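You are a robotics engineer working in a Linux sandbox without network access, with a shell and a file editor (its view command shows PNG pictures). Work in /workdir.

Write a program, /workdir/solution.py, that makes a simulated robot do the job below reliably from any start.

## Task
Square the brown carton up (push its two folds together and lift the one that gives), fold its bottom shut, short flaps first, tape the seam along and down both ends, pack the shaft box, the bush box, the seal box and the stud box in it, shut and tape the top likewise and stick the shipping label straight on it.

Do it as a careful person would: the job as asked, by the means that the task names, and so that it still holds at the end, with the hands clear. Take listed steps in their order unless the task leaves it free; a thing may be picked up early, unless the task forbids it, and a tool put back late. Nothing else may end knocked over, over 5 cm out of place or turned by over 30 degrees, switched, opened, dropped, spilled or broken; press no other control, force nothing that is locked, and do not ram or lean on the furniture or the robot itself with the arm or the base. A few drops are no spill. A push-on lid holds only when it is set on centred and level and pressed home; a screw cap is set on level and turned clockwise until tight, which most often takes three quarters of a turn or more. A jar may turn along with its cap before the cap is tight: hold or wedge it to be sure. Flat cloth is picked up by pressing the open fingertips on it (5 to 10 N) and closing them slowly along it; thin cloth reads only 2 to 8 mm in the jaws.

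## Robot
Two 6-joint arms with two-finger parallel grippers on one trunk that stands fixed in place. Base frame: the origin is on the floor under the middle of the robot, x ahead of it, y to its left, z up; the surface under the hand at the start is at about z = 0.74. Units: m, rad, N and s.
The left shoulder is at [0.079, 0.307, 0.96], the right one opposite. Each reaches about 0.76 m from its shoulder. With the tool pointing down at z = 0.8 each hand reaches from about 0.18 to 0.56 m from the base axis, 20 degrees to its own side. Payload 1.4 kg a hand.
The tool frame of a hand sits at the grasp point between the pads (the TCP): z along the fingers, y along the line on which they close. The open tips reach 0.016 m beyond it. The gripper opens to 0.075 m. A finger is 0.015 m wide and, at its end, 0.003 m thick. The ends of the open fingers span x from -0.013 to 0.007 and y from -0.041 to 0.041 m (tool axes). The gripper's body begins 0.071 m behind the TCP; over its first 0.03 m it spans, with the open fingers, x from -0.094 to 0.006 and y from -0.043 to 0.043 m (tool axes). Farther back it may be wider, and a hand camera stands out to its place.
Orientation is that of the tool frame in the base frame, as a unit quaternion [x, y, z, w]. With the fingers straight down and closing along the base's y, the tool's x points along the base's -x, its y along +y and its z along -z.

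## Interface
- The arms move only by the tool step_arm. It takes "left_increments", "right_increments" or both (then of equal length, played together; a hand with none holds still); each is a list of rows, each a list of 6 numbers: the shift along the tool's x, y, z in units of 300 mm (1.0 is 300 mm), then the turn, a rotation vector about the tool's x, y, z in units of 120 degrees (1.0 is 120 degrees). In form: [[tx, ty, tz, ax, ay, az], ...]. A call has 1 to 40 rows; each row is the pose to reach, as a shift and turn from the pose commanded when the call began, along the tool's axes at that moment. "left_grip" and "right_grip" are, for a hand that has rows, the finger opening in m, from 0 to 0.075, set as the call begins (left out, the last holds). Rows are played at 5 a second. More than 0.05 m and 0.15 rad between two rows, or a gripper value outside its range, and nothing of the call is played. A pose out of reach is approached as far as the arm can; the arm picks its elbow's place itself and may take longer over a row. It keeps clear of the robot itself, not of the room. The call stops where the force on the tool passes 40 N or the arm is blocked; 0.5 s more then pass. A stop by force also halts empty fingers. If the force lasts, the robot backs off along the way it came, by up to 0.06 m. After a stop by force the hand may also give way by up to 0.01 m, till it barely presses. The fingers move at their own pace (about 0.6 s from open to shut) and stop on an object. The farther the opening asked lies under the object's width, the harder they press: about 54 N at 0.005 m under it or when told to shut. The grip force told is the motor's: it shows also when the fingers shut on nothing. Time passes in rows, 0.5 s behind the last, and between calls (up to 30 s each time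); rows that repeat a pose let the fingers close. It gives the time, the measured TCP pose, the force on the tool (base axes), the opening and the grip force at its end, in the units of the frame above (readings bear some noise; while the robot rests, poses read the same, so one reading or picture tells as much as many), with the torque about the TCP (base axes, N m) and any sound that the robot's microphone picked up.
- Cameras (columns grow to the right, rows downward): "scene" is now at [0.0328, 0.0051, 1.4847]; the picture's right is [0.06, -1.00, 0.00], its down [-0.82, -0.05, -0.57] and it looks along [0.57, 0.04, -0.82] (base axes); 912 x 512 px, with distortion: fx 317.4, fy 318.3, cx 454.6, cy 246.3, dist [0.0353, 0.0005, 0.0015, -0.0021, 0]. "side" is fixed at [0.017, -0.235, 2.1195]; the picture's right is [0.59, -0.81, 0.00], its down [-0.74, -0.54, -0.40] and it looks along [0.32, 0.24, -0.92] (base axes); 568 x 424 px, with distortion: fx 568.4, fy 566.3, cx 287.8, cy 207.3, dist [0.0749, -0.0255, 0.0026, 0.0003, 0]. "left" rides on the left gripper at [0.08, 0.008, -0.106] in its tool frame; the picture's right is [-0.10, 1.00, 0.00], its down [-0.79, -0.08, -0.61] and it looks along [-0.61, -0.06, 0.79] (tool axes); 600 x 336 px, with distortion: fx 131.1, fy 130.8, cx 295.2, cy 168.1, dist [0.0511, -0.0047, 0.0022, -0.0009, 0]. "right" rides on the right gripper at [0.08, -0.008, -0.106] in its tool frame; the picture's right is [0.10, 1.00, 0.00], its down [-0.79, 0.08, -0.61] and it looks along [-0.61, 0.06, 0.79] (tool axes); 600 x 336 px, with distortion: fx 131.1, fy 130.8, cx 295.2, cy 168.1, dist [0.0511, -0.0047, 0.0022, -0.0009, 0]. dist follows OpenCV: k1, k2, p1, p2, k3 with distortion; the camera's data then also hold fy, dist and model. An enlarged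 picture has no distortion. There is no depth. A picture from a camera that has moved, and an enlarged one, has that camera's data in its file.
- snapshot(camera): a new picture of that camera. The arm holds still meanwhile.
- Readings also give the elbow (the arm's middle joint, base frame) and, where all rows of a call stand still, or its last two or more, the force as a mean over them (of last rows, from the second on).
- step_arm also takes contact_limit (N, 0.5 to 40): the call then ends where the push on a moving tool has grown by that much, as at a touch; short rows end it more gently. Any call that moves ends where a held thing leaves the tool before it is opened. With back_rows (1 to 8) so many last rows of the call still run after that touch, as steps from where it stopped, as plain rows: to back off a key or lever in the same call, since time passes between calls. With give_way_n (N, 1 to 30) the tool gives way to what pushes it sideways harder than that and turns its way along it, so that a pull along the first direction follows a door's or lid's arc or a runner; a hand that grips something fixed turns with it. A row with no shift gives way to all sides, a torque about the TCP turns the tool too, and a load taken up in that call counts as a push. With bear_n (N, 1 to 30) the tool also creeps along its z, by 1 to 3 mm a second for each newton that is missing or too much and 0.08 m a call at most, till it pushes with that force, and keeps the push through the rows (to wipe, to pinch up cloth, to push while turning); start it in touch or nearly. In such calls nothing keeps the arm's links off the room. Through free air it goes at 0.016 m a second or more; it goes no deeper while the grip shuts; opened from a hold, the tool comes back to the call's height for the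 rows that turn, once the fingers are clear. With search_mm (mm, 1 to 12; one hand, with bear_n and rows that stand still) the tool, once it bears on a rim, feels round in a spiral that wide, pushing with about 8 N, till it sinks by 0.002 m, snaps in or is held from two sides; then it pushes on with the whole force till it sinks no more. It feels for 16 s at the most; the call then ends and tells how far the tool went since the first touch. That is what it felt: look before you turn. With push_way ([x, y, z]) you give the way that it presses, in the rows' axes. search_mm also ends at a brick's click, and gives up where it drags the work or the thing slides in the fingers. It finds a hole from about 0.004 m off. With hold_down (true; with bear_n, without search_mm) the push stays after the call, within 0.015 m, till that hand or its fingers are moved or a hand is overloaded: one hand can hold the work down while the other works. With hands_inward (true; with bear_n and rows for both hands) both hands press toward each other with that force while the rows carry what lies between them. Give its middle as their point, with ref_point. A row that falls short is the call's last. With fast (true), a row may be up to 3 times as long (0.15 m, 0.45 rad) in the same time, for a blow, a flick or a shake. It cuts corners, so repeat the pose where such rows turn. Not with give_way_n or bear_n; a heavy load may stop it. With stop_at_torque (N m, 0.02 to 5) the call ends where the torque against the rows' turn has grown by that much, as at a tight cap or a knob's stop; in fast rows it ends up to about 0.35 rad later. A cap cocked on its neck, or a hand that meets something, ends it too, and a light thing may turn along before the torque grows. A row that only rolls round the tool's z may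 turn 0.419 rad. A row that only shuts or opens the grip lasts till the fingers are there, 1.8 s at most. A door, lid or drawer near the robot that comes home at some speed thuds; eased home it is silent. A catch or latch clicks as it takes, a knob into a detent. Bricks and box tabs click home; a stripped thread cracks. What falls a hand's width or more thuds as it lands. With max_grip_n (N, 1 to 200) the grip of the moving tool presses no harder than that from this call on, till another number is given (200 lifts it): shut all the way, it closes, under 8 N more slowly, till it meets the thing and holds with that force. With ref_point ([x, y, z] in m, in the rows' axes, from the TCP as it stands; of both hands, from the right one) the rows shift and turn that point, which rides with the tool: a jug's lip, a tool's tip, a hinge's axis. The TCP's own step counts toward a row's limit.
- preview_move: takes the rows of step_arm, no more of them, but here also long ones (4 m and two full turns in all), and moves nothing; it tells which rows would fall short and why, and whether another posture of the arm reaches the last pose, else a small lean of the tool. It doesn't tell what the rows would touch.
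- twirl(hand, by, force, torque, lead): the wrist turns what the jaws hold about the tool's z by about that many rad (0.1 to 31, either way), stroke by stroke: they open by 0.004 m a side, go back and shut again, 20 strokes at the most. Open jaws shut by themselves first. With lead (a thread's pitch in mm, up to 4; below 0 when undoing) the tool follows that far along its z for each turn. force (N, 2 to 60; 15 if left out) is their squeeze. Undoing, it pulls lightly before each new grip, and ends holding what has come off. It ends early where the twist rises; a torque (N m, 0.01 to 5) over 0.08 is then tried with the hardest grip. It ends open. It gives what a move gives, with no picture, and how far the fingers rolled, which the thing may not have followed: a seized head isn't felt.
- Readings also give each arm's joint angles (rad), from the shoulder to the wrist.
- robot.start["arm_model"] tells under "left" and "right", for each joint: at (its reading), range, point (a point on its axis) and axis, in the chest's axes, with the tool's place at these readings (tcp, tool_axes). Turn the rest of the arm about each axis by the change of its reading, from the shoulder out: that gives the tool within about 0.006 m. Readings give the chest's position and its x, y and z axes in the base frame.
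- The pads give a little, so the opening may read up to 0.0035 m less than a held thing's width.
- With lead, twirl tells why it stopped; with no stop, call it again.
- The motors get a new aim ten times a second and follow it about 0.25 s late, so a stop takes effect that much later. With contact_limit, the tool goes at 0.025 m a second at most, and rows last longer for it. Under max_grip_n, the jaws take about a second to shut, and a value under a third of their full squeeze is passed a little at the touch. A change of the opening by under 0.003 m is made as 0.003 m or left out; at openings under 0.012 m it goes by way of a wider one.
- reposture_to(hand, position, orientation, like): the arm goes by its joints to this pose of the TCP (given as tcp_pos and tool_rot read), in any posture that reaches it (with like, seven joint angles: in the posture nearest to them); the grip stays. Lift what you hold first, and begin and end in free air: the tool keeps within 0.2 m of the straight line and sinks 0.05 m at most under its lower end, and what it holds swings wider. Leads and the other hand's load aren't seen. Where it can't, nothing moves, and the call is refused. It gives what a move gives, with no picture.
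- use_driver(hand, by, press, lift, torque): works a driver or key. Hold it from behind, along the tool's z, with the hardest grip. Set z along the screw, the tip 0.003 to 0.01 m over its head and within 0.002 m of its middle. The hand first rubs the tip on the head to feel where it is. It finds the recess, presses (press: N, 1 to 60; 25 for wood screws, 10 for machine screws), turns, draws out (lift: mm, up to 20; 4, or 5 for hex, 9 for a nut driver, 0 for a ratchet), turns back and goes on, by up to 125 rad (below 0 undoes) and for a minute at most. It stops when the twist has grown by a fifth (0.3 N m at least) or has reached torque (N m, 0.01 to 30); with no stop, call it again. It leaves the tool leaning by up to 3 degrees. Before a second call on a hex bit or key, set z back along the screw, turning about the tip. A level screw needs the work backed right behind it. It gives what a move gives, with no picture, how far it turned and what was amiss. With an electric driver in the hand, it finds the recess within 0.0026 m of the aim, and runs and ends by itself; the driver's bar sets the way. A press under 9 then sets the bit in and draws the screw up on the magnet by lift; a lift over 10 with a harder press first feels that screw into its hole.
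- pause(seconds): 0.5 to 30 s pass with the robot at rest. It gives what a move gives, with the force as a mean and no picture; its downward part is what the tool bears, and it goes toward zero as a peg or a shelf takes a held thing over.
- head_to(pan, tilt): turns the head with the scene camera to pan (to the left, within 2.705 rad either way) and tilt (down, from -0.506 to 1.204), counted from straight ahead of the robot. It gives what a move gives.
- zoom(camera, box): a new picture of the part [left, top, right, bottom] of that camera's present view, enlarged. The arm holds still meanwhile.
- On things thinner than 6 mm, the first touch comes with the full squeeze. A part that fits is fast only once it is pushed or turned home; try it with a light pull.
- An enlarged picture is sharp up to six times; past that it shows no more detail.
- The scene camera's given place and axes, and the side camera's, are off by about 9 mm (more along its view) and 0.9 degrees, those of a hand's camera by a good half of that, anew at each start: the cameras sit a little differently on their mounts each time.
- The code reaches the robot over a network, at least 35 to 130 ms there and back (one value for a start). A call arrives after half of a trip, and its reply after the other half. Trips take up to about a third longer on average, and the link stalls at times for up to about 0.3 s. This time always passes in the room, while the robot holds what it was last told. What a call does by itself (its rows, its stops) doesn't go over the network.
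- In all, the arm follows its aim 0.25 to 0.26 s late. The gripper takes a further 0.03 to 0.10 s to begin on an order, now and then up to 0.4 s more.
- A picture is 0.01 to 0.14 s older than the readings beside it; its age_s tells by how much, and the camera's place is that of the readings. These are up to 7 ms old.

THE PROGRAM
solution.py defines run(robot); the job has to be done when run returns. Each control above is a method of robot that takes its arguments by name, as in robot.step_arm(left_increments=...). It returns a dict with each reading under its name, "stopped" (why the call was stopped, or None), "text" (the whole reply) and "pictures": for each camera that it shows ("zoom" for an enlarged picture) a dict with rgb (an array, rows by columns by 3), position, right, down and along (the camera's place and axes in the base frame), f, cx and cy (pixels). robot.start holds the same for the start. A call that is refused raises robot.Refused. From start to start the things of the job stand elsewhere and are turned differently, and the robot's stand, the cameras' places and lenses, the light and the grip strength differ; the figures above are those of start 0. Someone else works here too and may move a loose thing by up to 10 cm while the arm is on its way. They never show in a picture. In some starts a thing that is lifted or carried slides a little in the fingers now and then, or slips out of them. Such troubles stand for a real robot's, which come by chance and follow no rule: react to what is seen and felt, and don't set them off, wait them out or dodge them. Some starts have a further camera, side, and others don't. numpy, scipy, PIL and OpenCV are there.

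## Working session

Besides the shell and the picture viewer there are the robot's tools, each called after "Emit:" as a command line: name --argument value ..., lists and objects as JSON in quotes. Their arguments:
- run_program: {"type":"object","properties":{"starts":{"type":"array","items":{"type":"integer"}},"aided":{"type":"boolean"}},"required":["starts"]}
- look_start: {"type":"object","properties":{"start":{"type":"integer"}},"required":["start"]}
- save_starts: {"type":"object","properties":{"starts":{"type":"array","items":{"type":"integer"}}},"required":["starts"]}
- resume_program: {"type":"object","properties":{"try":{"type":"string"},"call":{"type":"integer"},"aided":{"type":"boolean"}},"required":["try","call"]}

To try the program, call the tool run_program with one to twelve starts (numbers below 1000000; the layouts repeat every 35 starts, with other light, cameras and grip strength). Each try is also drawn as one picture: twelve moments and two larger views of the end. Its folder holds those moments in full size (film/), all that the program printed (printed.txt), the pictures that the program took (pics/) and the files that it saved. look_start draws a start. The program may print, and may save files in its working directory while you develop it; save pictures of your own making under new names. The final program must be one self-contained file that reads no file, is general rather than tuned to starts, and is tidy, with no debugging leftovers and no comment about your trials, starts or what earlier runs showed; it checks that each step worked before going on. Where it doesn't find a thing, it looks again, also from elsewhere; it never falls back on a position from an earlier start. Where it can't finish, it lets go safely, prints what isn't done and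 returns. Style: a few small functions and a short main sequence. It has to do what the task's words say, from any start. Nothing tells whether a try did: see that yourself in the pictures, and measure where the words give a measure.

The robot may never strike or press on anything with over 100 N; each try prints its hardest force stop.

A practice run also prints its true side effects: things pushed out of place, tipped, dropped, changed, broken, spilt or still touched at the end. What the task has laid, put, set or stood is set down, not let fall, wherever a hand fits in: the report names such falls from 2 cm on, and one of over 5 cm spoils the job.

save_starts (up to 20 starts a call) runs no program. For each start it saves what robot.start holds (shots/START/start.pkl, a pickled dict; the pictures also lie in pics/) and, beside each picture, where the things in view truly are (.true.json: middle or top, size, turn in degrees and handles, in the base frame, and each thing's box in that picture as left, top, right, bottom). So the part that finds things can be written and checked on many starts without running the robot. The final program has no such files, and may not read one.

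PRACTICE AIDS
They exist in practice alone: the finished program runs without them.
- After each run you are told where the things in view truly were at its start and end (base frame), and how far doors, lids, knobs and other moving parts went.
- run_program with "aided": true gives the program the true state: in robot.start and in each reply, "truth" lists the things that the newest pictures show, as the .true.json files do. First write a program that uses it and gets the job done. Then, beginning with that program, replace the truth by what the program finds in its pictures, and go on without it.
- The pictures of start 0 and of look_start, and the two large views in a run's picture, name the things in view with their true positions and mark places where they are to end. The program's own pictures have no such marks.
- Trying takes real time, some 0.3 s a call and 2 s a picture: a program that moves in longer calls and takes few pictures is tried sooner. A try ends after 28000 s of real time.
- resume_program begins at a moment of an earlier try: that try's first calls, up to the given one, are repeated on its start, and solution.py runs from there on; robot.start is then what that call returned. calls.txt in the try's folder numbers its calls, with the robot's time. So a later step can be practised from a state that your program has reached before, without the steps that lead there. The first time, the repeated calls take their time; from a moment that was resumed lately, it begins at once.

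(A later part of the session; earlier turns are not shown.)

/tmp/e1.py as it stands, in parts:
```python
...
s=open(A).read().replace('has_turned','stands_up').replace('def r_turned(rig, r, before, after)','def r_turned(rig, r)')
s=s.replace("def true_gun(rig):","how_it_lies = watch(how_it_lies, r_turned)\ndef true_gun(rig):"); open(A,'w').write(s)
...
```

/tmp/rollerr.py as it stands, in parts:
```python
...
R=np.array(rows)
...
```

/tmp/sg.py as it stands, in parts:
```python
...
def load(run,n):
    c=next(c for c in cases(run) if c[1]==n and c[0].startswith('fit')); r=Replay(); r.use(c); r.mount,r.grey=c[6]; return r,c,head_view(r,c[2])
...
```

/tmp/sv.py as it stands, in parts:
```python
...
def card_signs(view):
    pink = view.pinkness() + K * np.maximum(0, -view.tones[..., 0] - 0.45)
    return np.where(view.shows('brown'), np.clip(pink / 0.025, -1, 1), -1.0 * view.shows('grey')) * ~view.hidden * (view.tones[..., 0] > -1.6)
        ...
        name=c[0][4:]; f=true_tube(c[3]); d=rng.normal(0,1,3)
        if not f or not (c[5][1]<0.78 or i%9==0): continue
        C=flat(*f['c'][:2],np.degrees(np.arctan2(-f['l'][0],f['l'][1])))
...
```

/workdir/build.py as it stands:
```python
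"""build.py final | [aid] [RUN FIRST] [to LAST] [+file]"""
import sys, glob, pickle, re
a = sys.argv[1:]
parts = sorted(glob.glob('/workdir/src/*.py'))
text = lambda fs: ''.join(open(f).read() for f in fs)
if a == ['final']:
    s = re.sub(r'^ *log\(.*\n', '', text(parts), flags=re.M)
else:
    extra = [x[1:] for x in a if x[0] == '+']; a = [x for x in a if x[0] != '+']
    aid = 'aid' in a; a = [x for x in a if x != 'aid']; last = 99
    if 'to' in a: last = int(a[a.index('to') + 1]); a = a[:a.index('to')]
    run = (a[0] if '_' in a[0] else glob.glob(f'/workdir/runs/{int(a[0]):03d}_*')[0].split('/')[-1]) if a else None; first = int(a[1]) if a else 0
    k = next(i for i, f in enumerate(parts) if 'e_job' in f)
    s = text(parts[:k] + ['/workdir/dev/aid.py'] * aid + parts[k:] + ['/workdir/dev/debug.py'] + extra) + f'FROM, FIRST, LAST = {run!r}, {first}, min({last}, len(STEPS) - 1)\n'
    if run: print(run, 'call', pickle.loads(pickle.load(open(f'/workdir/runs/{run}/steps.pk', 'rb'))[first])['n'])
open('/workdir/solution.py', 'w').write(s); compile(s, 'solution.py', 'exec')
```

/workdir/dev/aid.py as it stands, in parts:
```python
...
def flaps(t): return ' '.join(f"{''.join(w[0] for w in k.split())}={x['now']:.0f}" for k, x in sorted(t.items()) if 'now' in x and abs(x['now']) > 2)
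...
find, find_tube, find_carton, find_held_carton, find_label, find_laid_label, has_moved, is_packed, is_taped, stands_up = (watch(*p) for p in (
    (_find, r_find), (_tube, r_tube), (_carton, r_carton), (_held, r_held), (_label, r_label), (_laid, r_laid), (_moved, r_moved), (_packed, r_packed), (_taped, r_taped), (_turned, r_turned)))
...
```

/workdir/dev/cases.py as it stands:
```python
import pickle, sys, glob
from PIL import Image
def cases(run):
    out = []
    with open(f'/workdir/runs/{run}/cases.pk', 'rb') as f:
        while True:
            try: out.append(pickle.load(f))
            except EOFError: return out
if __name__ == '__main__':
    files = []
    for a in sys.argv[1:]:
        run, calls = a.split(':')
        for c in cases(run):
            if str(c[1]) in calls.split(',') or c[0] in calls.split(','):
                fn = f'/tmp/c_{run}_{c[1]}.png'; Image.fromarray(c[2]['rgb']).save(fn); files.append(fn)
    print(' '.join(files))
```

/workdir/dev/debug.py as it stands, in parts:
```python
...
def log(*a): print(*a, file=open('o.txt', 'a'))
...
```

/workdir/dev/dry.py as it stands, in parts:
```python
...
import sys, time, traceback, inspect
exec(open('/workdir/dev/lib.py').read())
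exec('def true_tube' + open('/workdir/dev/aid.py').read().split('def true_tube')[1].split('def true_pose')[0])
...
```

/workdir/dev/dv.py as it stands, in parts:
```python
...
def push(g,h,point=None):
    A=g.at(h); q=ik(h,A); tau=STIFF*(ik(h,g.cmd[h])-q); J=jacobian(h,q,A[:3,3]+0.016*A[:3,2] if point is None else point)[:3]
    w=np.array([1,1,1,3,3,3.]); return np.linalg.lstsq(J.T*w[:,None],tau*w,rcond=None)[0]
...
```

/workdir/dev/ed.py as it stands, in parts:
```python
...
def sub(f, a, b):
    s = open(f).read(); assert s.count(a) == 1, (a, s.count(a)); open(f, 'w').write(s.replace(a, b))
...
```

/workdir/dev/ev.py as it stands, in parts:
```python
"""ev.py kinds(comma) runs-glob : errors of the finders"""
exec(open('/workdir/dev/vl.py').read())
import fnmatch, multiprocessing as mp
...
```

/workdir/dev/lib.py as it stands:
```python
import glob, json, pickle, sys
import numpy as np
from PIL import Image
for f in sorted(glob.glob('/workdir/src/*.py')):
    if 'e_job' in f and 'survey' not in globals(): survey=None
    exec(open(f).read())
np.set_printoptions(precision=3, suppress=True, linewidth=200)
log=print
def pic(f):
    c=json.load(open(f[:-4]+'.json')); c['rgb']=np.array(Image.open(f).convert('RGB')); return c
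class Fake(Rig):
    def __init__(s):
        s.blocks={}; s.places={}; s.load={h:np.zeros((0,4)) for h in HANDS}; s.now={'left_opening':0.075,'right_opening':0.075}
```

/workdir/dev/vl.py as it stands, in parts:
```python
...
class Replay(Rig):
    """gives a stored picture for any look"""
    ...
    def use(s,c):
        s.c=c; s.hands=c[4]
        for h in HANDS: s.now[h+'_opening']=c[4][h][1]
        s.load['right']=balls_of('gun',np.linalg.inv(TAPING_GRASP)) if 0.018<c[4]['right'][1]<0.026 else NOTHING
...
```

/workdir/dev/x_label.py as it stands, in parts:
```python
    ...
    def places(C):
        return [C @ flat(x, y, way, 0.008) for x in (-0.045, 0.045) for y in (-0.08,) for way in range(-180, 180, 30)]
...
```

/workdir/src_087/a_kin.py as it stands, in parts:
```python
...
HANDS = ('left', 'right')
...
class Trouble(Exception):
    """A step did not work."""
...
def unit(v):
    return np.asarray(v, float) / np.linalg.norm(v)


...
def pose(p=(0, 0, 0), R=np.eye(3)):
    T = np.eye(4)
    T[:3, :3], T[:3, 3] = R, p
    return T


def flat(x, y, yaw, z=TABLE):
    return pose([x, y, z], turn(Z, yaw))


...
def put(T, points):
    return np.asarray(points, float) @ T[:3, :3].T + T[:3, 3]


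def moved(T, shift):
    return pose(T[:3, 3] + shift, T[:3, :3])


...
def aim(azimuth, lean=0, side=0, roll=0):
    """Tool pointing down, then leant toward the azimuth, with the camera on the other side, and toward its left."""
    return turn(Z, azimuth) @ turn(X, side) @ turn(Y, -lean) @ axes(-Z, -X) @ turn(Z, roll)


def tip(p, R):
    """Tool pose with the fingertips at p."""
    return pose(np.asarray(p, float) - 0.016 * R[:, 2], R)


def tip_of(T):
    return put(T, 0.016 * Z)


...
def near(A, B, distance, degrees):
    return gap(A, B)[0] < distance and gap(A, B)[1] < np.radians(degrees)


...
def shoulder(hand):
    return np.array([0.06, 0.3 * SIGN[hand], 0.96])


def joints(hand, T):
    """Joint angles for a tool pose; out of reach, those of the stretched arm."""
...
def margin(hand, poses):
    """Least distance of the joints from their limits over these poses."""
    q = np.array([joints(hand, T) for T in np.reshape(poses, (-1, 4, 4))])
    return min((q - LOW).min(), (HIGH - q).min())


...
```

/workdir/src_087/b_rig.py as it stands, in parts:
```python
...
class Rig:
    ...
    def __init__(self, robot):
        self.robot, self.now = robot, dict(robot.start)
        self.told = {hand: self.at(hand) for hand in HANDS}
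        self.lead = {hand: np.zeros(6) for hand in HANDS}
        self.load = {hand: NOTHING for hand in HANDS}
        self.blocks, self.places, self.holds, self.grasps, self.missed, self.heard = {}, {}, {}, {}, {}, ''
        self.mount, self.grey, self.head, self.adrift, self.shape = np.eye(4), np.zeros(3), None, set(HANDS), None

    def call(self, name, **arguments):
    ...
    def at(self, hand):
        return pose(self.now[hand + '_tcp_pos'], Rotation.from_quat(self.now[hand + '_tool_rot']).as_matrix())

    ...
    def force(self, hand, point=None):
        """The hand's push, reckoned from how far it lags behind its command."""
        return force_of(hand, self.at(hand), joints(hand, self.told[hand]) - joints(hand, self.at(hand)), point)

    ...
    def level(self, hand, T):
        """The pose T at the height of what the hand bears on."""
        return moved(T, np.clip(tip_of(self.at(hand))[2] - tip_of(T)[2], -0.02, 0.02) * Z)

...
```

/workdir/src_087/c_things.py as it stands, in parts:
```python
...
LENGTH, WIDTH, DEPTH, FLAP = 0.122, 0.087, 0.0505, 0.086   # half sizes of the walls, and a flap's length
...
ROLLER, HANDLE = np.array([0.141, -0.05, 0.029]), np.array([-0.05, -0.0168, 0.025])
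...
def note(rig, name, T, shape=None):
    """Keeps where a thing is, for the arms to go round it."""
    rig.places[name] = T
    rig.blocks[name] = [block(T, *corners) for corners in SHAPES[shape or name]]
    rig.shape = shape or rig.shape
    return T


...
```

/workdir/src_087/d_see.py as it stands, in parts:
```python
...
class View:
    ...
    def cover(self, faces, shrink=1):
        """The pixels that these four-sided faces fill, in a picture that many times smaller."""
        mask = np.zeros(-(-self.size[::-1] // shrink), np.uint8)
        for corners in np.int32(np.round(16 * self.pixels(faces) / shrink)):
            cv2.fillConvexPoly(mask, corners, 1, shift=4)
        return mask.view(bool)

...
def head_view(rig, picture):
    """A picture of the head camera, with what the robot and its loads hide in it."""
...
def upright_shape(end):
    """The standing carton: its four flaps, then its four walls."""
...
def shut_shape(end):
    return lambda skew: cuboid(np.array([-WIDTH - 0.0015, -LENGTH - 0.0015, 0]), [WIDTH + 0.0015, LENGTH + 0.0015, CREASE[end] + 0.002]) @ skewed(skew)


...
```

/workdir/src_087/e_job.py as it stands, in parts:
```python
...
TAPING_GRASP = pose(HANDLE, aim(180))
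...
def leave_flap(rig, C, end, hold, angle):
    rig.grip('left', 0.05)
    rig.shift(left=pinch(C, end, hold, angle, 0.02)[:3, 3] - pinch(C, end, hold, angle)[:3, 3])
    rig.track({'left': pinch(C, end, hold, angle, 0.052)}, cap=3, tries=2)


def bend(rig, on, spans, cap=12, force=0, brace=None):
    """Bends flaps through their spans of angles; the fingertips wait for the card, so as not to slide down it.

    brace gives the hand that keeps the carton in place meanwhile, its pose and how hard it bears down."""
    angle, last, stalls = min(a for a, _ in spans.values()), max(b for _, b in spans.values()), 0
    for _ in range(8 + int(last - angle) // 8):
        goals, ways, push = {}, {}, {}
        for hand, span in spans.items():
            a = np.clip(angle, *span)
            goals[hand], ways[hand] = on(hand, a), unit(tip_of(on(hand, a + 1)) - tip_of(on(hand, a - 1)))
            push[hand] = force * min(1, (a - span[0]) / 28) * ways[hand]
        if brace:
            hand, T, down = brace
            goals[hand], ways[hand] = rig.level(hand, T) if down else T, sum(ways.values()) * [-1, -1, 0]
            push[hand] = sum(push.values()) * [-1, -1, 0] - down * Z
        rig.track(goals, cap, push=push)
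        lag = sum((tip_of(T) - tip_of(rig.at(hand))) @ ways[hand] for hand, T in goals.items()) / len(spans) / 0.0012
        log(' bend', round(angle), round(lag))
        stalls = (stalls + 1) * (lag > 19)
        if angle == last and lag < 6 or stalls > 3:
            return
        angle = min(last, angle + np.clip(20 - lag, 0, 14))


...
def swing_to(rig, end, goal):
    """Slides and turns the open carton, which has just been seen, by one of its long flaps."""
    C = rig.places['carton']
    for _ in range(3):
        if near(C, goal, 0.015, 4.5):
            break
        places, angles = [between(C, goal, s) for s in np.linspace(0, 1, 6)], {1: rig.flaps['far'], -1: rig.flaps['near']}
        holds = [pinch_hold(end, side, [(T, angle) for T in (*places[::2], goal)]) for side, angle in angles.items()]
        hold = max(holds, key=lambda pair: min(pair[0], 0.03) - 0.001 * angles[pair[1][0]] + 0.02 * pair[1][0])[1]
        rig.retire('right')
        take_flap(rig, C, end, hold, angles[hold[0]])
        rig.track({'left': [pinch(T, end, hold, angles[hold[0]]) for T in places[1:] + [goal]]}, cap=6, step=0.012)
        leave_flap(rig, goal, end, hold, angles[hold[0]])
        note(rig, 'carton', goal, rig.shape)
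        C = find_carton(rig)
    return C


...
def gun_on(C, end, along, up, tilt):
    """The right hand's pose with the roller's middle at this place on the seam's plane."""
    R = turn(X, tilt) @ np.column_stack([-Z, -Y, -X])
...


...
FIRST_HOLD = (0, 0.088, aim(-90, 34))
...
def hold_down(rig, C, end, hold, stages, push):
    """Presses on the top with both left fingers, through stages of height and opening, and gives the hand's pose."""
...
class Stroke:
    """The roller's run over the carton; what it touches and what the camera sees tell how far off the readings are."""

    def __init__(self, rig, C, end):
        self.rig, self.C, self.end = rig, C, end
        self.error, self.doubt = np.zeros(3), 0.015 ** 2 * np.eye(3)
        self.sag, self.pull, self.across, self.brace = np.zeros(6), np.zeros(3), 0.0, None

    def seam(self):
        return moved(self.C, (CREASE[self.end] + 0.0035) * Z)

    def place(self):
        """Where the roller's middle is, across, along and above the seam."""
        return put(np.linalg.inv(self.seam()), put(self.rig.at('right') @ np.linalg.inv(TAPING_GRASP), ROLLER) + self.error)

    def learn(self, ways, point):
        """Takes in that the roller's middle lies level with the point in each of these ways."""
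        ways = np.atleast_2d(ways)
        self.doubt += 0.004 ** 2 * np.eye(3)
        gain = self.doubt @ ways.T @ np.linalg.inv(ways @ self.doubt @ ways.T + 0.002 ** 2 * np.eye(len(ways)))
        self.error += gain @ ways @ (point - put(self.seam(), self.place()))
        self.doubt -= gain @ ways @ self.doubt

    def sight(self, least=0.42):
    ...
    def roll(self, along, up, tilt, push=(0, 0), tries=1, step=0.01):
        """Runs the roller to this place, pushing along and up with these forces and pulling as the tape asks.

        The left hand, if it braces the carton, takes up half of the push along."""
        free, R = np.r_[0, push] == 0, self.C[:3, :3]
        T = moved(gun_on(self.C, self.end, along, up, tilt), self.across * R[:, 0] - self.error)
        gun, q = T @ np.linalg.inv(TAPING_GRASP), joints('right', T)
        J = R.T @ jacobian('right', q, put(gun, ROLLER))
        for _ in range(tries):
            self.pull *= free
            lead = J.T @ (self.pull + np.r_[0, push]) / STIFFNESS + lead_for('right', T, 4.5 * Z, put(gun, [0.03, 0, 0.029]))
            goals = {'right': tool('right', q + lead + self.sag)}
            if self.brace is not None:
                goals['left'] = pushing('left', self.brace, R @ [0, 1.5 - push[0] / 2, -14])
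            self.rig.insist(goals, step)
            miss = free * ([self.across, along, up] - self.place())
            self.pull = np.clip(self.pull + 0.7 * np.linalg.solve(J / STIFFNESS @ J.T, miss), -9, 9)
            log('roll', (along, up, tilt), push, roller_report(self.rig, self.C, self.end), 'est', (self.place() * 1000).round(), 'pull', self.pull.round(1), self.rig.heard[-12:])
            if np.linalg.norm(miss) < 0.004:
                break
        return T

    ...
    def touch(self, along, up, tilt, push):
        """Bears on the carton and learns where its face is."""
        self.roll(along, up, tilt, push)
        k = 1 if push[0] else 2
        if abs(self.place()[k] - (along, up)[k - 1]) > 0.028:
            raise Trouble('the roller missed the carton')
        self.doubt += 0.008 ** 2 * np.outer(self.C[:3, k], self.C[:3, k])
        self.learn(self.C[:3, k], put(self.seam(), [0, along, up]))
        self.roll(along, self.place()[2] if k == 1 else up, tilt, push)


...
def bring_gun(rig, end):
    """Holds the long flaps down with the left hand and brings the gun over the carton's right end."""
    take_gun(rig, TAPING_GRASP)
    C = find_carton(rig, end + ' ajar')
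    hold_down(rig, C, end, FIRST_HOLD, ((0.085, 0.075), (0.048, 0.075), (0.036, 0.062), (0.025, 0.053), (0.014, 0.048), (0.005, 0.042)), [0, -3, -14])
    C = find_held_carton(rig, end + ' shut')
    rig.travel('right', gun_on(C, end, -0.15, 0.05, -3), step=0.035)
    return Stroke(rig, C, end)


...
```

```bash
cd /workdir && cat > /tmp/hf4.py <<'E'
exec(open('/workdir/dev/vl.py').read())
data=pickle.load(open('/tmp/hf.pk','rb'))
data=[d for d in data if (d[4].get('far') or 0)>40]
out=[]
for run,c,end,C,tf,G in data:
    r=Replay(); r.use(c); r.mount,r.grey=c[6]; v=head_view(r,c[2]); s=card_signs(v); val=c[5][0]
    P=flat(*val[:3]) if c[5][1]>0.65 else G
    outside=~ndimage.binary_dilation(v.cover(put(P,shut_shape(end)(0))),iterations=4)&~v.hidden; row=[]
    for F in put(P,upright_shape(end)(0,90,90,55,55))[2:4]:
        m=v.cover(F[None])&outside; row.append((round(float(s[m].sum()/(m.sum()+100)),2),int(m.sum())))
    out.append((tf['far'],tf['near'],run[4:],end[0],row))
for k in (0,1):
    for o in sorted(out,key=lambda o:-o[4][k][0])[:8]: print(o)
    print()
print([o[4][0][1] for o in out]); print([o[4][1][1] for o in out])
E
python3 /tmp/hf4.py
```

```text
(53, 90, 'start170', 'b', [(0.66, 357), (-0.12, 1238)])
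(90, 90, 'start90', 'b', [(0.53, 373), (-0.81, 1223)])
(54, 65, 'start167', 'b', [(0.29, 466), (-0.63, 1167)])
(90, 90, 'start159', 'b', [(0.16, 614), (-0.59, 1196)])
(88, 91, 'start72', 'b', [(0.15, 131), (-0.88, 1273)])
(90, 90, 'start112', 'b', [(0.03, 460), (-0.74, 1184)])
(90, 90, 'start167', 'b', [(0.0, 0), (-0.84, 664)])
(90, 90, 'start170', 'b', [(0.0, 0), (0.1, 11)])

(90, 90, 'start170', 'b', [(0.0, 0), (0.1, 11)])
(76, 52, 'start162', 'b', [(-0.42, 95), (0.05, 1188)])
(90, 90, 'start170', 'b', [(0.0, 0), (0.03, 3)])
(88, 89, 'start167', 'b', [(-0.74, 290), (0.01, 1067)])
(53, 90, 'start170', 'b', [(0.66, 357), (-0.12, 1238)])
(90, 90, 'start159', 'b', [(0.16, 614), (-0.59, 1196)])
(54, 65, 'start167', 'b', [(0.29, 466), (-0.63, 1167)])
(89, 90, 'start90', 't', [(-0.47, 513), (-0.7, 959)])

[674, 706, 488, 76, 527, 131, 645, 557, 353, 501, 205, 546, 373, 513, 241, 700, 519, 460, 589, 353, 481, 671, 566, 637, 492, 419, 544, 281, 549, 35, 512, 4, 702, 555, 525, 566, 647, 533, 302, 534, 614, 473, 95, 745, 630, 693, 466, 290, 0, 506, 538, 357, 0, 0]
[1195, 1234, 887, 1296, 1020, 1273, 1200, 955, 1246, 945, 1280, 979, 1223, 959, 1270, 1244, 949, 1184, 977, 1264, 954, 1253, 997, 1245, 943, 1325, 1058, 1209, 1026, 1298, 1016, 1412, 1259, 1035, 1229, 985, 1233, 962, 1265, 1014, 1196, 969, 1188, 1252, 1147, 1165, 1167, 1067, 664, 1300, 1106, 1238, 11, 3]
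```

```bash
cd /workdir && grep -n "bend_long_flaps" runs/087_start165/t.txt | head -34 | cut -d: -f2- | sed 's/track<bend<bend_long_flaps/B/; s/track<bend_long_flaps<fold_long_flaps/T/; s/travel<bend_long_flaps<fold_long_flaps/tr/; s/lbf=[0-9]* rbf=[0-9]*//' | cut -c1-150; echo; grep -n "bend_long_flaps" runs/087_start149/t.txt | head -30 | tail -17| cut -d: -f2- | sed 's/track<bend<bend_long_flaps/B/; s/track<bend_long_flaps<fold_long_flaps/T/; s/lbf=[0-9]* rbf=[0-9]*//' | cut -c1-150
```

```text
225 399 tr C[422, -79, 876]/49/0 bw=92  R[-123, -7, 256]F[2, 0, -1]o40   
226 403 tr C[422, -79, 876]/49/0 bw=92  L[122, 2, 256]F[0, 0, 0]o0   
227 404 T C[422, -79, 876]/49/0 bw=92  R[-104, -4, 231]F[6, -1, -3]o40   
228 405 T C[422, -79, 876]/49/0 bw=92  L[103, 2, 251]F[0, 0, 1]o0   
229 405 B C[426, -75, 876]/50/0 bw=92  L[94, 0, 254]F[0, 0, 1]o0 R[-95, 1, 223]F[4, 0, -2]o40   
231 407 B C[427, -75, 877]/50/0 bbf=8 bw=92  L[78, 1, 255]F[-3, 0, 0]o0 R[-93, 0, 225]F[5, 0, -1]o40   
232 408 B C[426, -75, 877]/50/1 bbf=19 bw=92 fbf=4  L[63, 1, 253]F[-6, -1, -2]o0 R[-92, -2, 226]F[6, 0, 0]o40   
233 409 B C[426, -76, 876]/50/0 bbf=33 bw=92 fbf=4  L[48, 1, 245]F[-6, -1, -3]o0 R[-92, -1, 227]F[5, 0, 0]o40   
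234 410 B C[426, -76, 876]/50/0 bbf=53 bw=92 fbf=4  L[33, 0, 231]F[-6, -1, -4]o0 R[-92, -1, 227]F[5, 0, 0]o40   
236 411 B C[426, -76, 876]/50/0 bbf=68 bw=92 fbf=4  L[25, 0, 217]F[-5, -1, -5]o0 R[-92, -1, 227]F[5, 0, -1]o40   
237 412 B C[426, -76, 876]/50/0 bbf=80 bw=92 fbf=4  L[20, -1, 204]F[-5, -1, -5]o0 R[-93, 1, 225]F[4, 0, 0]o40   
238 413 B C[426, -76, 876]/51/0 bbf=91 bw=92 fbf=4  L[10, -2, 194]F[-3, 0, -5]o0 R[-92, 1, 225]F[4, 0, -1]o40   
239 414 bend_long_flaps<fold_long_flaps<attempt C[427, -75, 876]/50/0 bbf=91 bw=92 fbf=2  L[13, -1, 190]F[0, 0, -10]o0   
240 416 T C[426, -75, 876]/50/0 bbf=91 bw=92  R[-107, 2, 252]F[-3, 0, 2]o40   
241 416 B C[426, -75, 876]/50/0 bbf=91 bw=92  L[15, -2, 191]F[0, 0, -11]o0 R[-104, -1, 255]F[0, 0, 0]o40   
243 418 B C[427, -74, 876]/50/0 bbf=91 bw=92 fbf=8  L[10, -1, 191]F[-2, 0, -11]o0 R[-87, -2, 253]F[2, 0, 0]o40   
244 419 B C[431, -70, 876]/50/0 bbf=91 btf=6 bw=92 fbf=11  L[10, 0, 191]F[-4, 0, -11]o0 R[-83, 1, 244]F[7, 0, -1]o40   
245 420 B C[437, -62, 876]/50/1 bbf=91 btf=11 bw=92 fbf=10  L[9, -1, 190]F[-5, 0, -11]o0 R[-84, 2, 229]F[8, 0, -2]o40   
246 421 B C[442, -55, 875]/50/1 bbf=91 btf=16 bw=92 fbf=9  L[-1, -1, 190]F[-7, 0, -12]o0 R[-82, 2, 225]F[10, 0, -2]o40   
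248 422 B C[465, -13, 876]/55/0 bbf=63 bw=92  L[-77, 23, 155]F[-2, 1, -3]o0 R[-89, -3, 235]F[3, 0, 0]o40   
249 423 B C[463, -6, 876]/54/0 bbf=53 bw=92  L[-64, 1, 149]F[0, 0, 1]o0 R[-96, -9, 215]F[1, 0, -1]o40   
250 424 B C[466, -2, 876]/53/0 bbf=53 bw=92 fbf=2  L[-62, -1, 147]F[1, 0, 1]o0 R[-109, -12, 196]F[1, 0, -3]o40   
251 424 B C[470, 2, 876]/53/0 bbf=53 bw=92 fbf=3  L[-66, -1, 147]F[0, 0, 1]o0 R[-111, -11, 193]F[1, 0, -3]o40   
253 426 bend_long_flaps<fold_long_flaps<attempt C[469, 1, 876]/53/0 bbf=53 btf=4 bw=92 fbf=4  R[-121, -8, 183]F[1, 0, -10]o40   
254 431 bend_long_flaps<fold_long_flaps<attempt C[469, 1, 876]/53/0 bbf=53 btf=4 bw=92 fbf=4  L[-66, 0, 148]F[0, 0, 1]o0 R[-121, -8, 182]F[0, 0, -10]o
255 434 bend_long_flaps<fold_long_flaps<attempt C[469, 1, 876]/53/0 bbf=53 btf=4 bw=92  L[-4, -16, 274]F[0, 0, 0]o0 R[-181, -9, 271]F[0, 0, 0]o40   
293 509 tr C[423, -92, 876]/48/0 bbf=53 bw=92  R[-125, -5, 253]F[1, 0, 0]o40   
294 515 tr C[423, -92, 876]/48/0 bbf=53 btf=4 bw=92  L[56, 1, 257]F[-1, -1, -1]o0   
295 516 T C[423, -92, 876]/48/0 bbf=53 btf=4 bw=92  R[-104, -4, 230]F[4, -1, -3]o40   
296 517 T C[423, -92, 876]/48/0 bbf=53 btf=4 bw=92  L[43, 1, 233]F[0, 0, 1]o0   
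297 518 B C[428, -89, 876]/49/0 bbf=53 btf=4 bw=92  L[33, -1, 238]F[0, 0, 0]o0 R[-96, 0, 222]F[1, 0, 0]o40   
299 519 B C[429, -87, 876]/50/0 bbf=65 btf=4 bw=92  L[21, 0, 223]F[-2, 0, -2]o0 R[-95, -1, 227]F[2, 0, 0]o40   
300 520 B C[429, -87, 876]/50/0 bbf=83 btf=4 bw=92  L[15, -1, 202]F[-2, 0, -4]o0 R[-95, -1, 227]F[1, 0, 0]o40   
301 521 B C[428, -87, 876]/49/0 bbf=90 btf=4 bw=92  L[16, -2, 194]F[-2, 0, -5]o0 R[-95, -1, 227]F[1, 0, 0]o40   

244 426 T C[420, -94, 876]/53/0 bbf=90 bw=92  R[-100, -3, 253]F[-1, 0, 1]o40   
245 426 B C[420, -94, 876]/53/0 bbf=90 bw=92  L[24, 0, 190]F[-1, 0, -11]o0 R[-95, -2, 256]F[2, 0, -1]o40   
247 428 B C[421, -94, 876]/53/0 bbf=90 bw=92 fbf=11  L[20, 1, 191]F[-3, 0, -11]o0 R[-77, -3, 254]F[3, 0, -1]o40   
248 429 B C[422, -93, 876]/53/0 bbf=90 btf=2 bw=92 fbf=22  L[18, 1, 191]F[-5, 0, -11]o0 R[-64, 0, 249]F[6, 0, -2]o40   
249 429 B C[422, -91, 876]/53/0 bbf=90 btf=4 bw=92 fbf=35  L[19, 1, 191]F[-5, 0, -11]o0 R[-51, -1, 242]F[6, 0, -3]o40   
250 430 B C[423, -90, 876]/53/0 bbf=90 btf=4 bw=92 fbf=50  L[19, 1, 191]F[-4, 0, -12]o0 R[-40, 0, 232]F[6, 0, -5]o40   
252 431 B C[423, -90, 876]/53/0 bbf=90 btf=4 bw=92 fbf=70  L[20, 0, 191]F[-4, -1, -12]o0 R[-29, 0, 216]F[4, 0, -5]o40   
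253 432 B C[422, -92, 876]/53/0 bbf=90 btf=4 bw=92 fbf=88  L[21, 0, 191]F[-4, -1, -12]o0 R[-23, 1, 200]F[3, 0, -6]o40   
254 433 B C[422, -92, 876]/53/0 bbf=90 btf=4 bw=92 fbf=90  L[21, 0, 191]F[-3, -1, -12]o0 R[-23, 1, 196]F[5, -1, -9]o40   
255 434 bend_long_flaps<fold_long_flaps<attempt C[421, -92, 876]/53/0 bbf=90 btf=3 bw=92 fbf=90  R[-25, 0, 195]F[2, 0, -14]o40   
256 439 bend_long_flaps<fold_long_flaps<attempt C[422, -92, 876]/53/0 bbf=90 btf=3 bw=92 fbf=90  L[20, 0, 191]F[-3, -1, -12]o0 R[-25, 0, 195]F[2, 0, -
257 442 bend_long_flaps<fold_long_flaps<attempt C[422, -92, 876]/53/0 bbf=54 btf=2 bw=92 fbf=53  L[87, 3, 274]F[0, -1, -1]o0 R[-89, -4, 271]F[-1, 0, 1
605 1005 travel<bend_long_flaps<fold_long_flaps C[473, -4, 792]/62/0 bbf=90 btf=26 bw=92 ltf=83 rbf=90 rtf=88 R[-91, -1, 177]F[1, 0, 0]o40   
606 1009 travel<bend_long_flaps<fold_long_flaps C[473, -4, 792]/62/0 bbf=90 btf=26 bw=92 fbf=90 ltf=83 rtf=88 L[121, -3, 172]F[0, 0, 0]o0   
607 1010 T C[473, -4, 792]/62/0 bbf=90 btf=26 bw=92 ltf=83 rbf=90 rtf=88 R[-84, 0, 149]F[3, -1, -2]o40   
608 1011 T C[473, -4, 792]/62/0 bbf=90 btf=26 bw=92 fbf=90 ltf=83 rtf=88 L[102, -2, 166]F[0, 0, 1]o0   
609 1012 B C[473, -4, 792]/62/0 bbf=90 btf=27 bw=92 ltf=83 rbf=90 rtf=88 L[95, -2, 172]F[0, 0, 1]o0 R[-73, 2, 135]F[3, -1, -2]o40   
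```

```bash
cd /workdir && sed -i 's/c\[5\]\[1\]<0.78 or i%9==0/0.45<c[5][1]<0.72 or i%17==0/' /tmp/sv.py && (timeout 560 python3 /tmp/sv.py 0 > /tmp/sv0.log 2>&1 &) ; (timeout 560 python3 /tmp/sv.py 0.12 > /tmp/sv1.log 2>&1 &) ; sleep 3
cat > /tmp/e1.py <<'E'
exec(open('/workdir/dev/ed.py').read())
# 1: the first hold
sub(J, """    hold_down(rig, C, end, FIRST_HOLD, ((0.085, 0.075), (0.048, 0.075), (0.036, 0.062), (0.025, 0.053), (0.014, 0.048), (0.005, 0.042)), [0, -3, -14])
""", """    hold = (np.clip(-rig.astray, -0.011, 0.011), *FIRST_HOLD[1:])
    hold_down(rig, C, end, hold, ((0.085, 0.075), (0.048, 0.075), (0.034, 0.073), (0.024, 0.063), (0.014, 0.056), (0.005, 0.051)), [0, -3, -14])
""")
sub(J, '''    """Slides and turns the open carton, which has just been seen, by one of its long flaps."""
    C = rig.places['carton']
    for _ in range(3):
        if near(C, goal, 0.015, 4.5):''', '''    """Slides and turns the open carton, which has just been seen, by one of its long flaps.

    Where it is then seen tells how far across it the left fingertips lie from their readings."""
    C = rig.places['carton']
    for tries in range(3):
        if near(C, goal, 0.015 + 0.004 * tries, 4.5 + 1.5 * tries):''')
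sub(J, """        leave_flap(rig, goal, end, hold, angles[hold[0]])
        note(rig, 'carton', goal, rig.shape)
        C = find_carton(rig)
""", """        pinched = tip_of(rig.at('left'))
        leave_flap(rig, goal, end, hold, angles[hold[0]])
        note(rig, 'carton', goal, rig.shape)
        C = find_carton(rig)
        if hold[0] == 1 and angles[1] < 12:
            rig.astray = WIDTH - 0.002 - put(np.linalg.inv(C), pinched)[0]
            log('astray', rig.astray)
""")
sub(B, """        self.mount, self.grey, self.head, self.adrift, self.shape = np.eye(4), np.zeros(3), None, set(HANDS), None
""", """        self.mount, self.grey, self.head, self.adrift, self.shape, self.astray = np.eye(4), np.zeros(3), None, set(HANDS), None, 0.0
""")
# 2: the roller's error rides with the gun
sub(J, '''    """The roller's run over the carton; what it touches and what the camera sees tell how far off the readings are."""''',
 '''    """The roller's run over the carton; what it touches and what the camera sees tell how far, in the gun's frame, it is off its readings."""''')
sub(J, '''    def place(self):
        """Where the roller's middle is, across, along and above the seam."""
        return put(np.linalg.inv(self.seam()), put(self.rig.at('right') @ np.linalg.inv(TAPING_GRASP), ROLLER) + self.error)

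    def learn(self, ways, point):
        """Takes in that the roller's middle lies level with the point in each of these ways."""
        ways = np.atleast_2d(ways)
        self.doubt += 0.004 ** 2 * np.eye(3)
        gain = self.doubt @ ways.T @ np.linalg.inv(ways @ self.doubt @ ways.T + 0.002 ** 2 * np.eye(len(ways)))
        self.error += gain @ ways @ (point - put(self.seam(), self.place()))
        self.doubt -= gain @ ways @ self.doubt
''', '''    def gun(self):
        return self.rig.at('right') @ np.linalg.inv(TAPING_GRASP)

    def place(self):
        """Where the roller's middle is, across, along and above the seam."""
        return put(np.linalg.inv(self.seam()) @ self.gun(), ROLLER + self.error)

    def learn(self, ways, point, drift=0.0):
        """Takes in that the roller's middle lies level with the point in each of these ways, in which it may have drifted so far."""
        ways = np.atleast_2d(ways) @ self.gun()[:3, :3]
        self.doubt += 0.004 ** 2 * np.eye(3) + drift ** 2 * ways.T @ ways
        gain = self.doubt @ ways.T @ np.linalg.inv(ways @ self.doubt @ ways.T + 0.002 ** 2 * np.eye(len(ways)))
        self.error += gain @ ways @ (put(np.linalg.inv(self.gun()), point) - ROLLER - self.error)
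        self.doubt -= gain @ ways @ self.doubt
''')
sub(J, """        T = moved(gun_on(self.C, self.end, along, up, tilt), self.across * R[:, 0] - self.error)
        gun, q = T @ np.linalg.inv(TAPING_GRASP), joints('right', T)
""", """        gun = moved(gun_on(self.C, self.end, along, up, tilt), self.across * R[:, 0]) @ np.linalg.inv(TAPING_GRASP) @ pose(-self.error)
        T, q = gun @ TAPING_GRASP, joints('right', gun @ TAPING_GRASP)
""")
sub(J, """        if abs(self.place()[k] - (along, up)[k - 1]) > 0.028:
            raise Trouble('the roller missed the carton')
        self.doubt += 0.008 ** 2 * np.outer(self.C[:3, k], self.C[:3, k])
        self.learn(self.C[:3, k], put(self.seam(), [0, along, up]))
""", """        if abs(self.place()[k] - (along, up)[k - 1]) > 0.036:
            raise Trouble('the roller missed the carton')
        self.learn(self.C[:3, k], put(self.seam(), [0, along, up]), 0.008)
""")
# 3: the brace takes up what the other hand truly pushes
sub(J, """            hand, T, down = brace
            goals[hand], ways[hand] = rig.level(hand, T) if down else T, sum(ways.values()) * [-1, -1, 0]
            push[hand] = sum(push.values()) * [-1, -1, 0] - down * Z
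""", """            (hand, T, down), (bender,) = brace, spans
            goals[hand], ways[hand] = rig.level(hand, T) if down else T, ways[bender] * [-1, -1, 0]
            push[hand] = max(push[bender], rig.force(bender) * (down > 0), key=ways[bender].dot) * [-1, -1, 0] - down * Z
""")
E
python3 /tmp/e1.py; grep -n "def aim" -A8 src/a_kin.py; grep -n "def tip" -A6 src/a_kin.py; grep -n "red tape gun\|red \[" runs/087_start169/t.txt | tail -12 | cut -c1-220; cat /tmp/rollerr.py | head -30
```

```text
76:def aim(azimuth, lean=0, side=0, roll=0):
77-    """Tool pointing down, then leant toward the azimuth, with the camera on the other side, and toward its left."""
78-    return turn(Z, azimuth) @ turn(X, side) @ turn(Y, -lean) @ axes(-Z, -X) @ turn(Z, roll)
79-
80-
81-def tip(p, R):
82-    """Tool pose with the fingertips at p."""
83-    return pose(np.asarray(p, float) - 0.016 * R[:, 2], R)
84-
81:def tip(p, R):
82-    """Tool pose with the fingertips at p."""
83-    return pose(np.asarray(p, float) - 0.016 * R[:, 2], R)
84-
85-
86:def tip_of(T):
87-    return put(T, 0.016 * Z)
88-
89-
90-def gap(A, B):
91-    return np.linalg.norm(A[:3, 3] - B[:3, 3]), Rotation.from_matrix(A[:3, :3].T @ B[:3, :3]).magnitude()
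92-
528:736 1187 insist<roll<tape_left_end C[524, 58, 792]/67/0 btf=90 fbf=90 ftf=90 lbf=90 ltf=90 rbf=90 rtf=90 L[59, 11, 104]F[0, 1, -14]o0 R[29, 271, 266]F[0, -1, 5]o22 red [317, 147, 978]/-28/87  
529:737 1188 insist<roll<tape_left_end C[524, 58, 792]/67/0 btf=90 fbf=90 ftf=90 lbf=90 ltf=90 rbf=90 rtf=90 L[59, 11, 104]F[0, 1, -14]o0 R[30, 270, 247]F[0, -1, 4]o22 red [319, 147, 960]/-27/88  
530:738 1189 insist<roll<tape_left_end C[524, 58, 792]/67/0 btf=90 fbf=90 ftf=90 lbf=90 ltf=90 rbf=90 rtf=90 L[59, 11, 104]F[0, 1, -14]o0 R[29, 267, 246]F[1, -1, 4]o22 red [320, 145, 959]/-28/88  
531:740 1192 insist<roll<touch C[524, 58, 792]/67/0 btf=90 fbf=90 ftf=90 lbf=90 ltf=90 rbf=90 rtf=90 L[59, 11, 103]F[0, 4, -14]o0 R[27, 246, 246]F[2, -9, 4]o22 red [334, 137, 959]/-30/88 rip 
532:741 1193 insist<roll<touch C[524, 58, 792]/67/0 btf=90 fbf=90 ftf=90 lbf=90 ltf=90 rbf=90 rtf=90 L[59, 11, 103]F[0, 4, -14]o0 R[30, 240, 243]F[3, -8, 4]o22 red [341, 139, 954]/-28/88  
533:743 1195 insist<roll<tape_left_end C[524, 58, 792]/67/0 btf=90 fbf=90 ftf=90 lbf=90 ltf=90 rbf=90 rtf=90 L[59, 11, 103]F[0, 4, -14]o0 R[35, 240, 221]F[-1, -9, 4]o22 red [342, 143, 933]/-28/89 rip 
535:746 1197 insist<roll<tape_left_end C[524, 58, 792]/67/0 btf=90 fbf=90 ftf=90 lbf=90 ltf=90 rbf=90 rtf=90 L[59, 11, 103]F[0, 4, -14]o0 R[33, 240, 192]F[-1, -10, 4]o22 red [341, 141, 904]/-29/88 snap, rip 
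536:747 1200 insist<roll<tape_left_end C[524, 58, 792]/67/0 btf=90 fbf=90 ftf=90 lbf=90 ltf=90 rbf=90 rtf=90 L[59, 11, 103]F[0, 3, -13]o0 R[37, 166, 257]F[0, -8, 2]o22 red [398, 127, 949]/-22/91 snap 
537:748 1202 insist<roll<lay_tape C[524, 58, 792]/67/0 btf=90 fbf=90 ftf=90 lbf=90 ltf=90 rbf=90 rtf=90 L[59, 10, 104]F[0, 1, -14]o0 R[40, 196, 238]F[-2, -1, 4]o22 red [378, 135, 932]/-27/89  
540:753 1210 insist<roll<lay_tape C[523, 58, 792]/67/0 btf=90 bw=90 fbf=90 ftf=90 lbf=90 ltf=90 rtf=90 R[35, 200, 237]F[-6, 0, 5]o22 red [372, 129, 931]/-35/87  
541:755 1213 insist<roll<lay_tape C[523, 58, 792]/67/0 btf=90 bw=90 fbf=90 ftf=90 lbf=90 ltf=90 rtf=90 R[33, 233, 353]F[-2, 0, 4]o22 red [346, 140, 1052]/-26/91  
542:757 1222 travel<set_down<carry C[522, 54, 792]/67/0 bw=90 rtf=90 R[-392, -289, 116]F[-13, -2, -14]o0 red [749, -481, 769]/-139/0  stopped in row 29 (right hand): the held thing left the tool; the comm
import glob,re,numpy as np
np.set_printoptions(precision=2,suppress=True,linewidth=200)
D=[]
for d in sorted(glob.glob('/workdir/runs/08[347]_start*')):
    cur=None
    for l in open(d+'/o.txt'):
        m=re.match(r'roll \((\S+), (\S+), (\S+)\) \((\S+), (\S+)\) true \[(.*?)\] read \[(.*?)\] box \[(.*?)\] est \[(.*?)\]',l)
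        if not m: continue
        a,tilt=float(m[1]),float(m[3]); t=np.array(eval(m[6])); r=np.array(eval(m[7])); b=np.array(eval(m[8])); e=np.array(m[9].split(),float)
        if a==-0.16 and m[2]=='0.03,'[:-1]: cur={'n':d[-12:]}; D.append(cur)
        if cur is None: continue
        cur[(a,tilt,m[5])]=(t-r,t-e,b)
rows=[]
for c in D:
    A=c.get((-0.08,-6,'-7')); B=c.get((0.113,-48,'-7')); F=c.get((0.15,-48,'0')); G=c.get((-0.109,-3,'0'))
    if A and B and F and G:
        print(c['n'],'free',G[0],'start',A[0],'end',B[0],'free',F[0],'| est err',A[1],B[1],F[1],'box',F[2]); rows.append(np.r_[A[0],B[0],F[0],G[0],F[1]])
R=np.array(rows)
for name,k in (('end',3),('free',6)):
  for j in range(3):
    X=np.c_[R[:,:3],np.ones(len(R))]; w=np.linalg.lstsq(X,R[:,k+j],rcond=None)[0]; print(name,j,w,'res',(X@w-R[:,k+j]).std().round(1),'plain',(R[:,k+j]-R[:,j]).mean().round(1),(R[:,k+j]-R[:,j]).std().round(1))
print(R[:,12:].mean(0),R[:,12:].std(0))
```

```bash
cd /workdir && cat > /tmp/pg.py <<'E'
exec(open('/workdir/dev/lib.py').read())
G=flat(0.749,-0.481,-139)
away=unit((G[:3,3]-shoulder('right'))*[1,1,0]); az=np.degrees(np.arctan2(away[1],away[0]))
for p in ([0.04,0.0075,0.055],[0.141,-0.05,0.056],[-0.05,-0.017,0.04],[0.08,0,0.055]):
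    print(p,put(G,p).round(3),[round(margin('right',tip(put(G,p),aim(az,lean))),2) for lean in (15,25,31,37,45,55)])
for d in (0.55,0.6,0.63,0.66,0.7,0.75):
    print(d,[round(margin('right',tip(shoulder('right')*[1,1,0]+d*away+0.795*Z,aim(az,lean))),2) for lean in (0,15,25,31,37,45,55,65)])
E
python3 build.py aid >/dev/null; python3 /tmp/pg.py; grep -n "gun" runs/084_start120/o.txt | tail -12 | cut -c1-150; grep -h "left the tool" runs/08[347]*/t.txt | grep "red \[" | cut -c1-60,100-260 | head
```

```text
[0.04, 0.0075, 0.055] [ 0.724 -0.513  0.795] [np.float64(-0.27), np.float64(-0.27), np.float64(-0.27), np.float64(-0.27), np.float64(-0.27), np.float64(0.33)]
[0.141, -0.05, 0.056] [ 0.61  -0.536  0.796] [np.float64(-0.27), np.float64(-0.27), np.float64(0.35), np.float64(0.63), np.float64(0.89), np.float64(1.12)]
[-0.05, -0.017, 0.04] [ 0.776 -0.435  0.78 ] [np.float64(-0.27), np.float64(-0.27), np.float64(-0.27), np.float64(-0.27), np.float64(-0.27), np.float64(-0.27)]
[0.08, 0, 0.055] [ 0.689 -0.533  0.795] [np.float64(-0.27), np.float64(-0.27), np.float64(-0.27), np.float64(-0.27), np.float64(0.18), np.float64(0.61)]
0.55 [np.float64(-0.27), np.float64(-0.12), np.float64(0.59), np.float64(0.81), np.float64(1.0), np.float64(1.2), np.float64(1.1), np.float64(0.74)]
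0.6 [np.float64(-0.27), np.float64(-0.27), np.float64(-0.27), np.float64(0.35), np.float64(0.62), np.float64(0.89), np.float64(1.13), np.float64(0.88)]
0.63 [np.float64(-0.27), np.float64(-0.27), np.float64(-0.27), np.float64(-0.27), np.float64(0.3), np.float64(0.65), np.float64(0.93), np.float64(0.98)]
0.66 [np.float64(-0.27), np.float64(-0.27), np.float64(-0.27), np.float64(-0.27), np.float64(-0.27), np.float64(0.34), np.float64(0.71), np.float64(0.93)]
0.7 [np.float64(-0.27), np.float64(-0.27), np.float64(-0.27), np.float64(-0.27), np.float64(-0.27), np.float64(-0.27), np.float64(0.3), np.float64(0.61)]
0.75 [np.float64(-0.27), np.float64(-0.27), np.float64(-0.27), np.float64(-0.27), np.float64(-0.27), np.float64(-0.27), np.float64(-0.27), np.float64(-0.27)]
535:   match [  0.393  -0.48  169.5  ] 1.0 0.37 gun @895
536:   match [  0.392  -0.474 177.5  ] 0.93 1.0 gun @897
537:gun (0.391 -0.474 177) 0 off [ 1.1 -0.5  0.   0.5]
538:   match [  0.397  -0.478 179.   ] 0.98 0.82 gun @899
539:has_moved gun False 1
540:   match [  0.381   0.029 -31.   ] 0.91 0.37 gun @911
541:   match [  0.385   0.026 -31.   ] 0.98 1.0 gun @913
542:gun (0.387 0.025 -32) 0 off [-1.6  1.2  2.   1. ]
543:   match [  0.392   0.033 -31.   ] 0.97 0.97 gun @915
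544:has_moved gun False 3
545:   match [ 0.431 -0.154  2.5  ] 0.99 1.0 gun @928
546:gun (0.431 -0.155 2) 0 off [-0.3  0.9  0.   0.5]
437 714 travel<set_down<carry C[430, -78, 876]/57/0 bbf=90 f-4, -21]o0 red [525, -450, 769]/177/0  stopped in row 33 (right hand): the held thing left the tool; the comm
757 1222 travel<set_down<carry C[522, 54, 792]/67/0 bw=90 rt0 red [749, -481, 769]/-139/0  stopped in row 29 (right hand): the held thing left the tool; the comm
```

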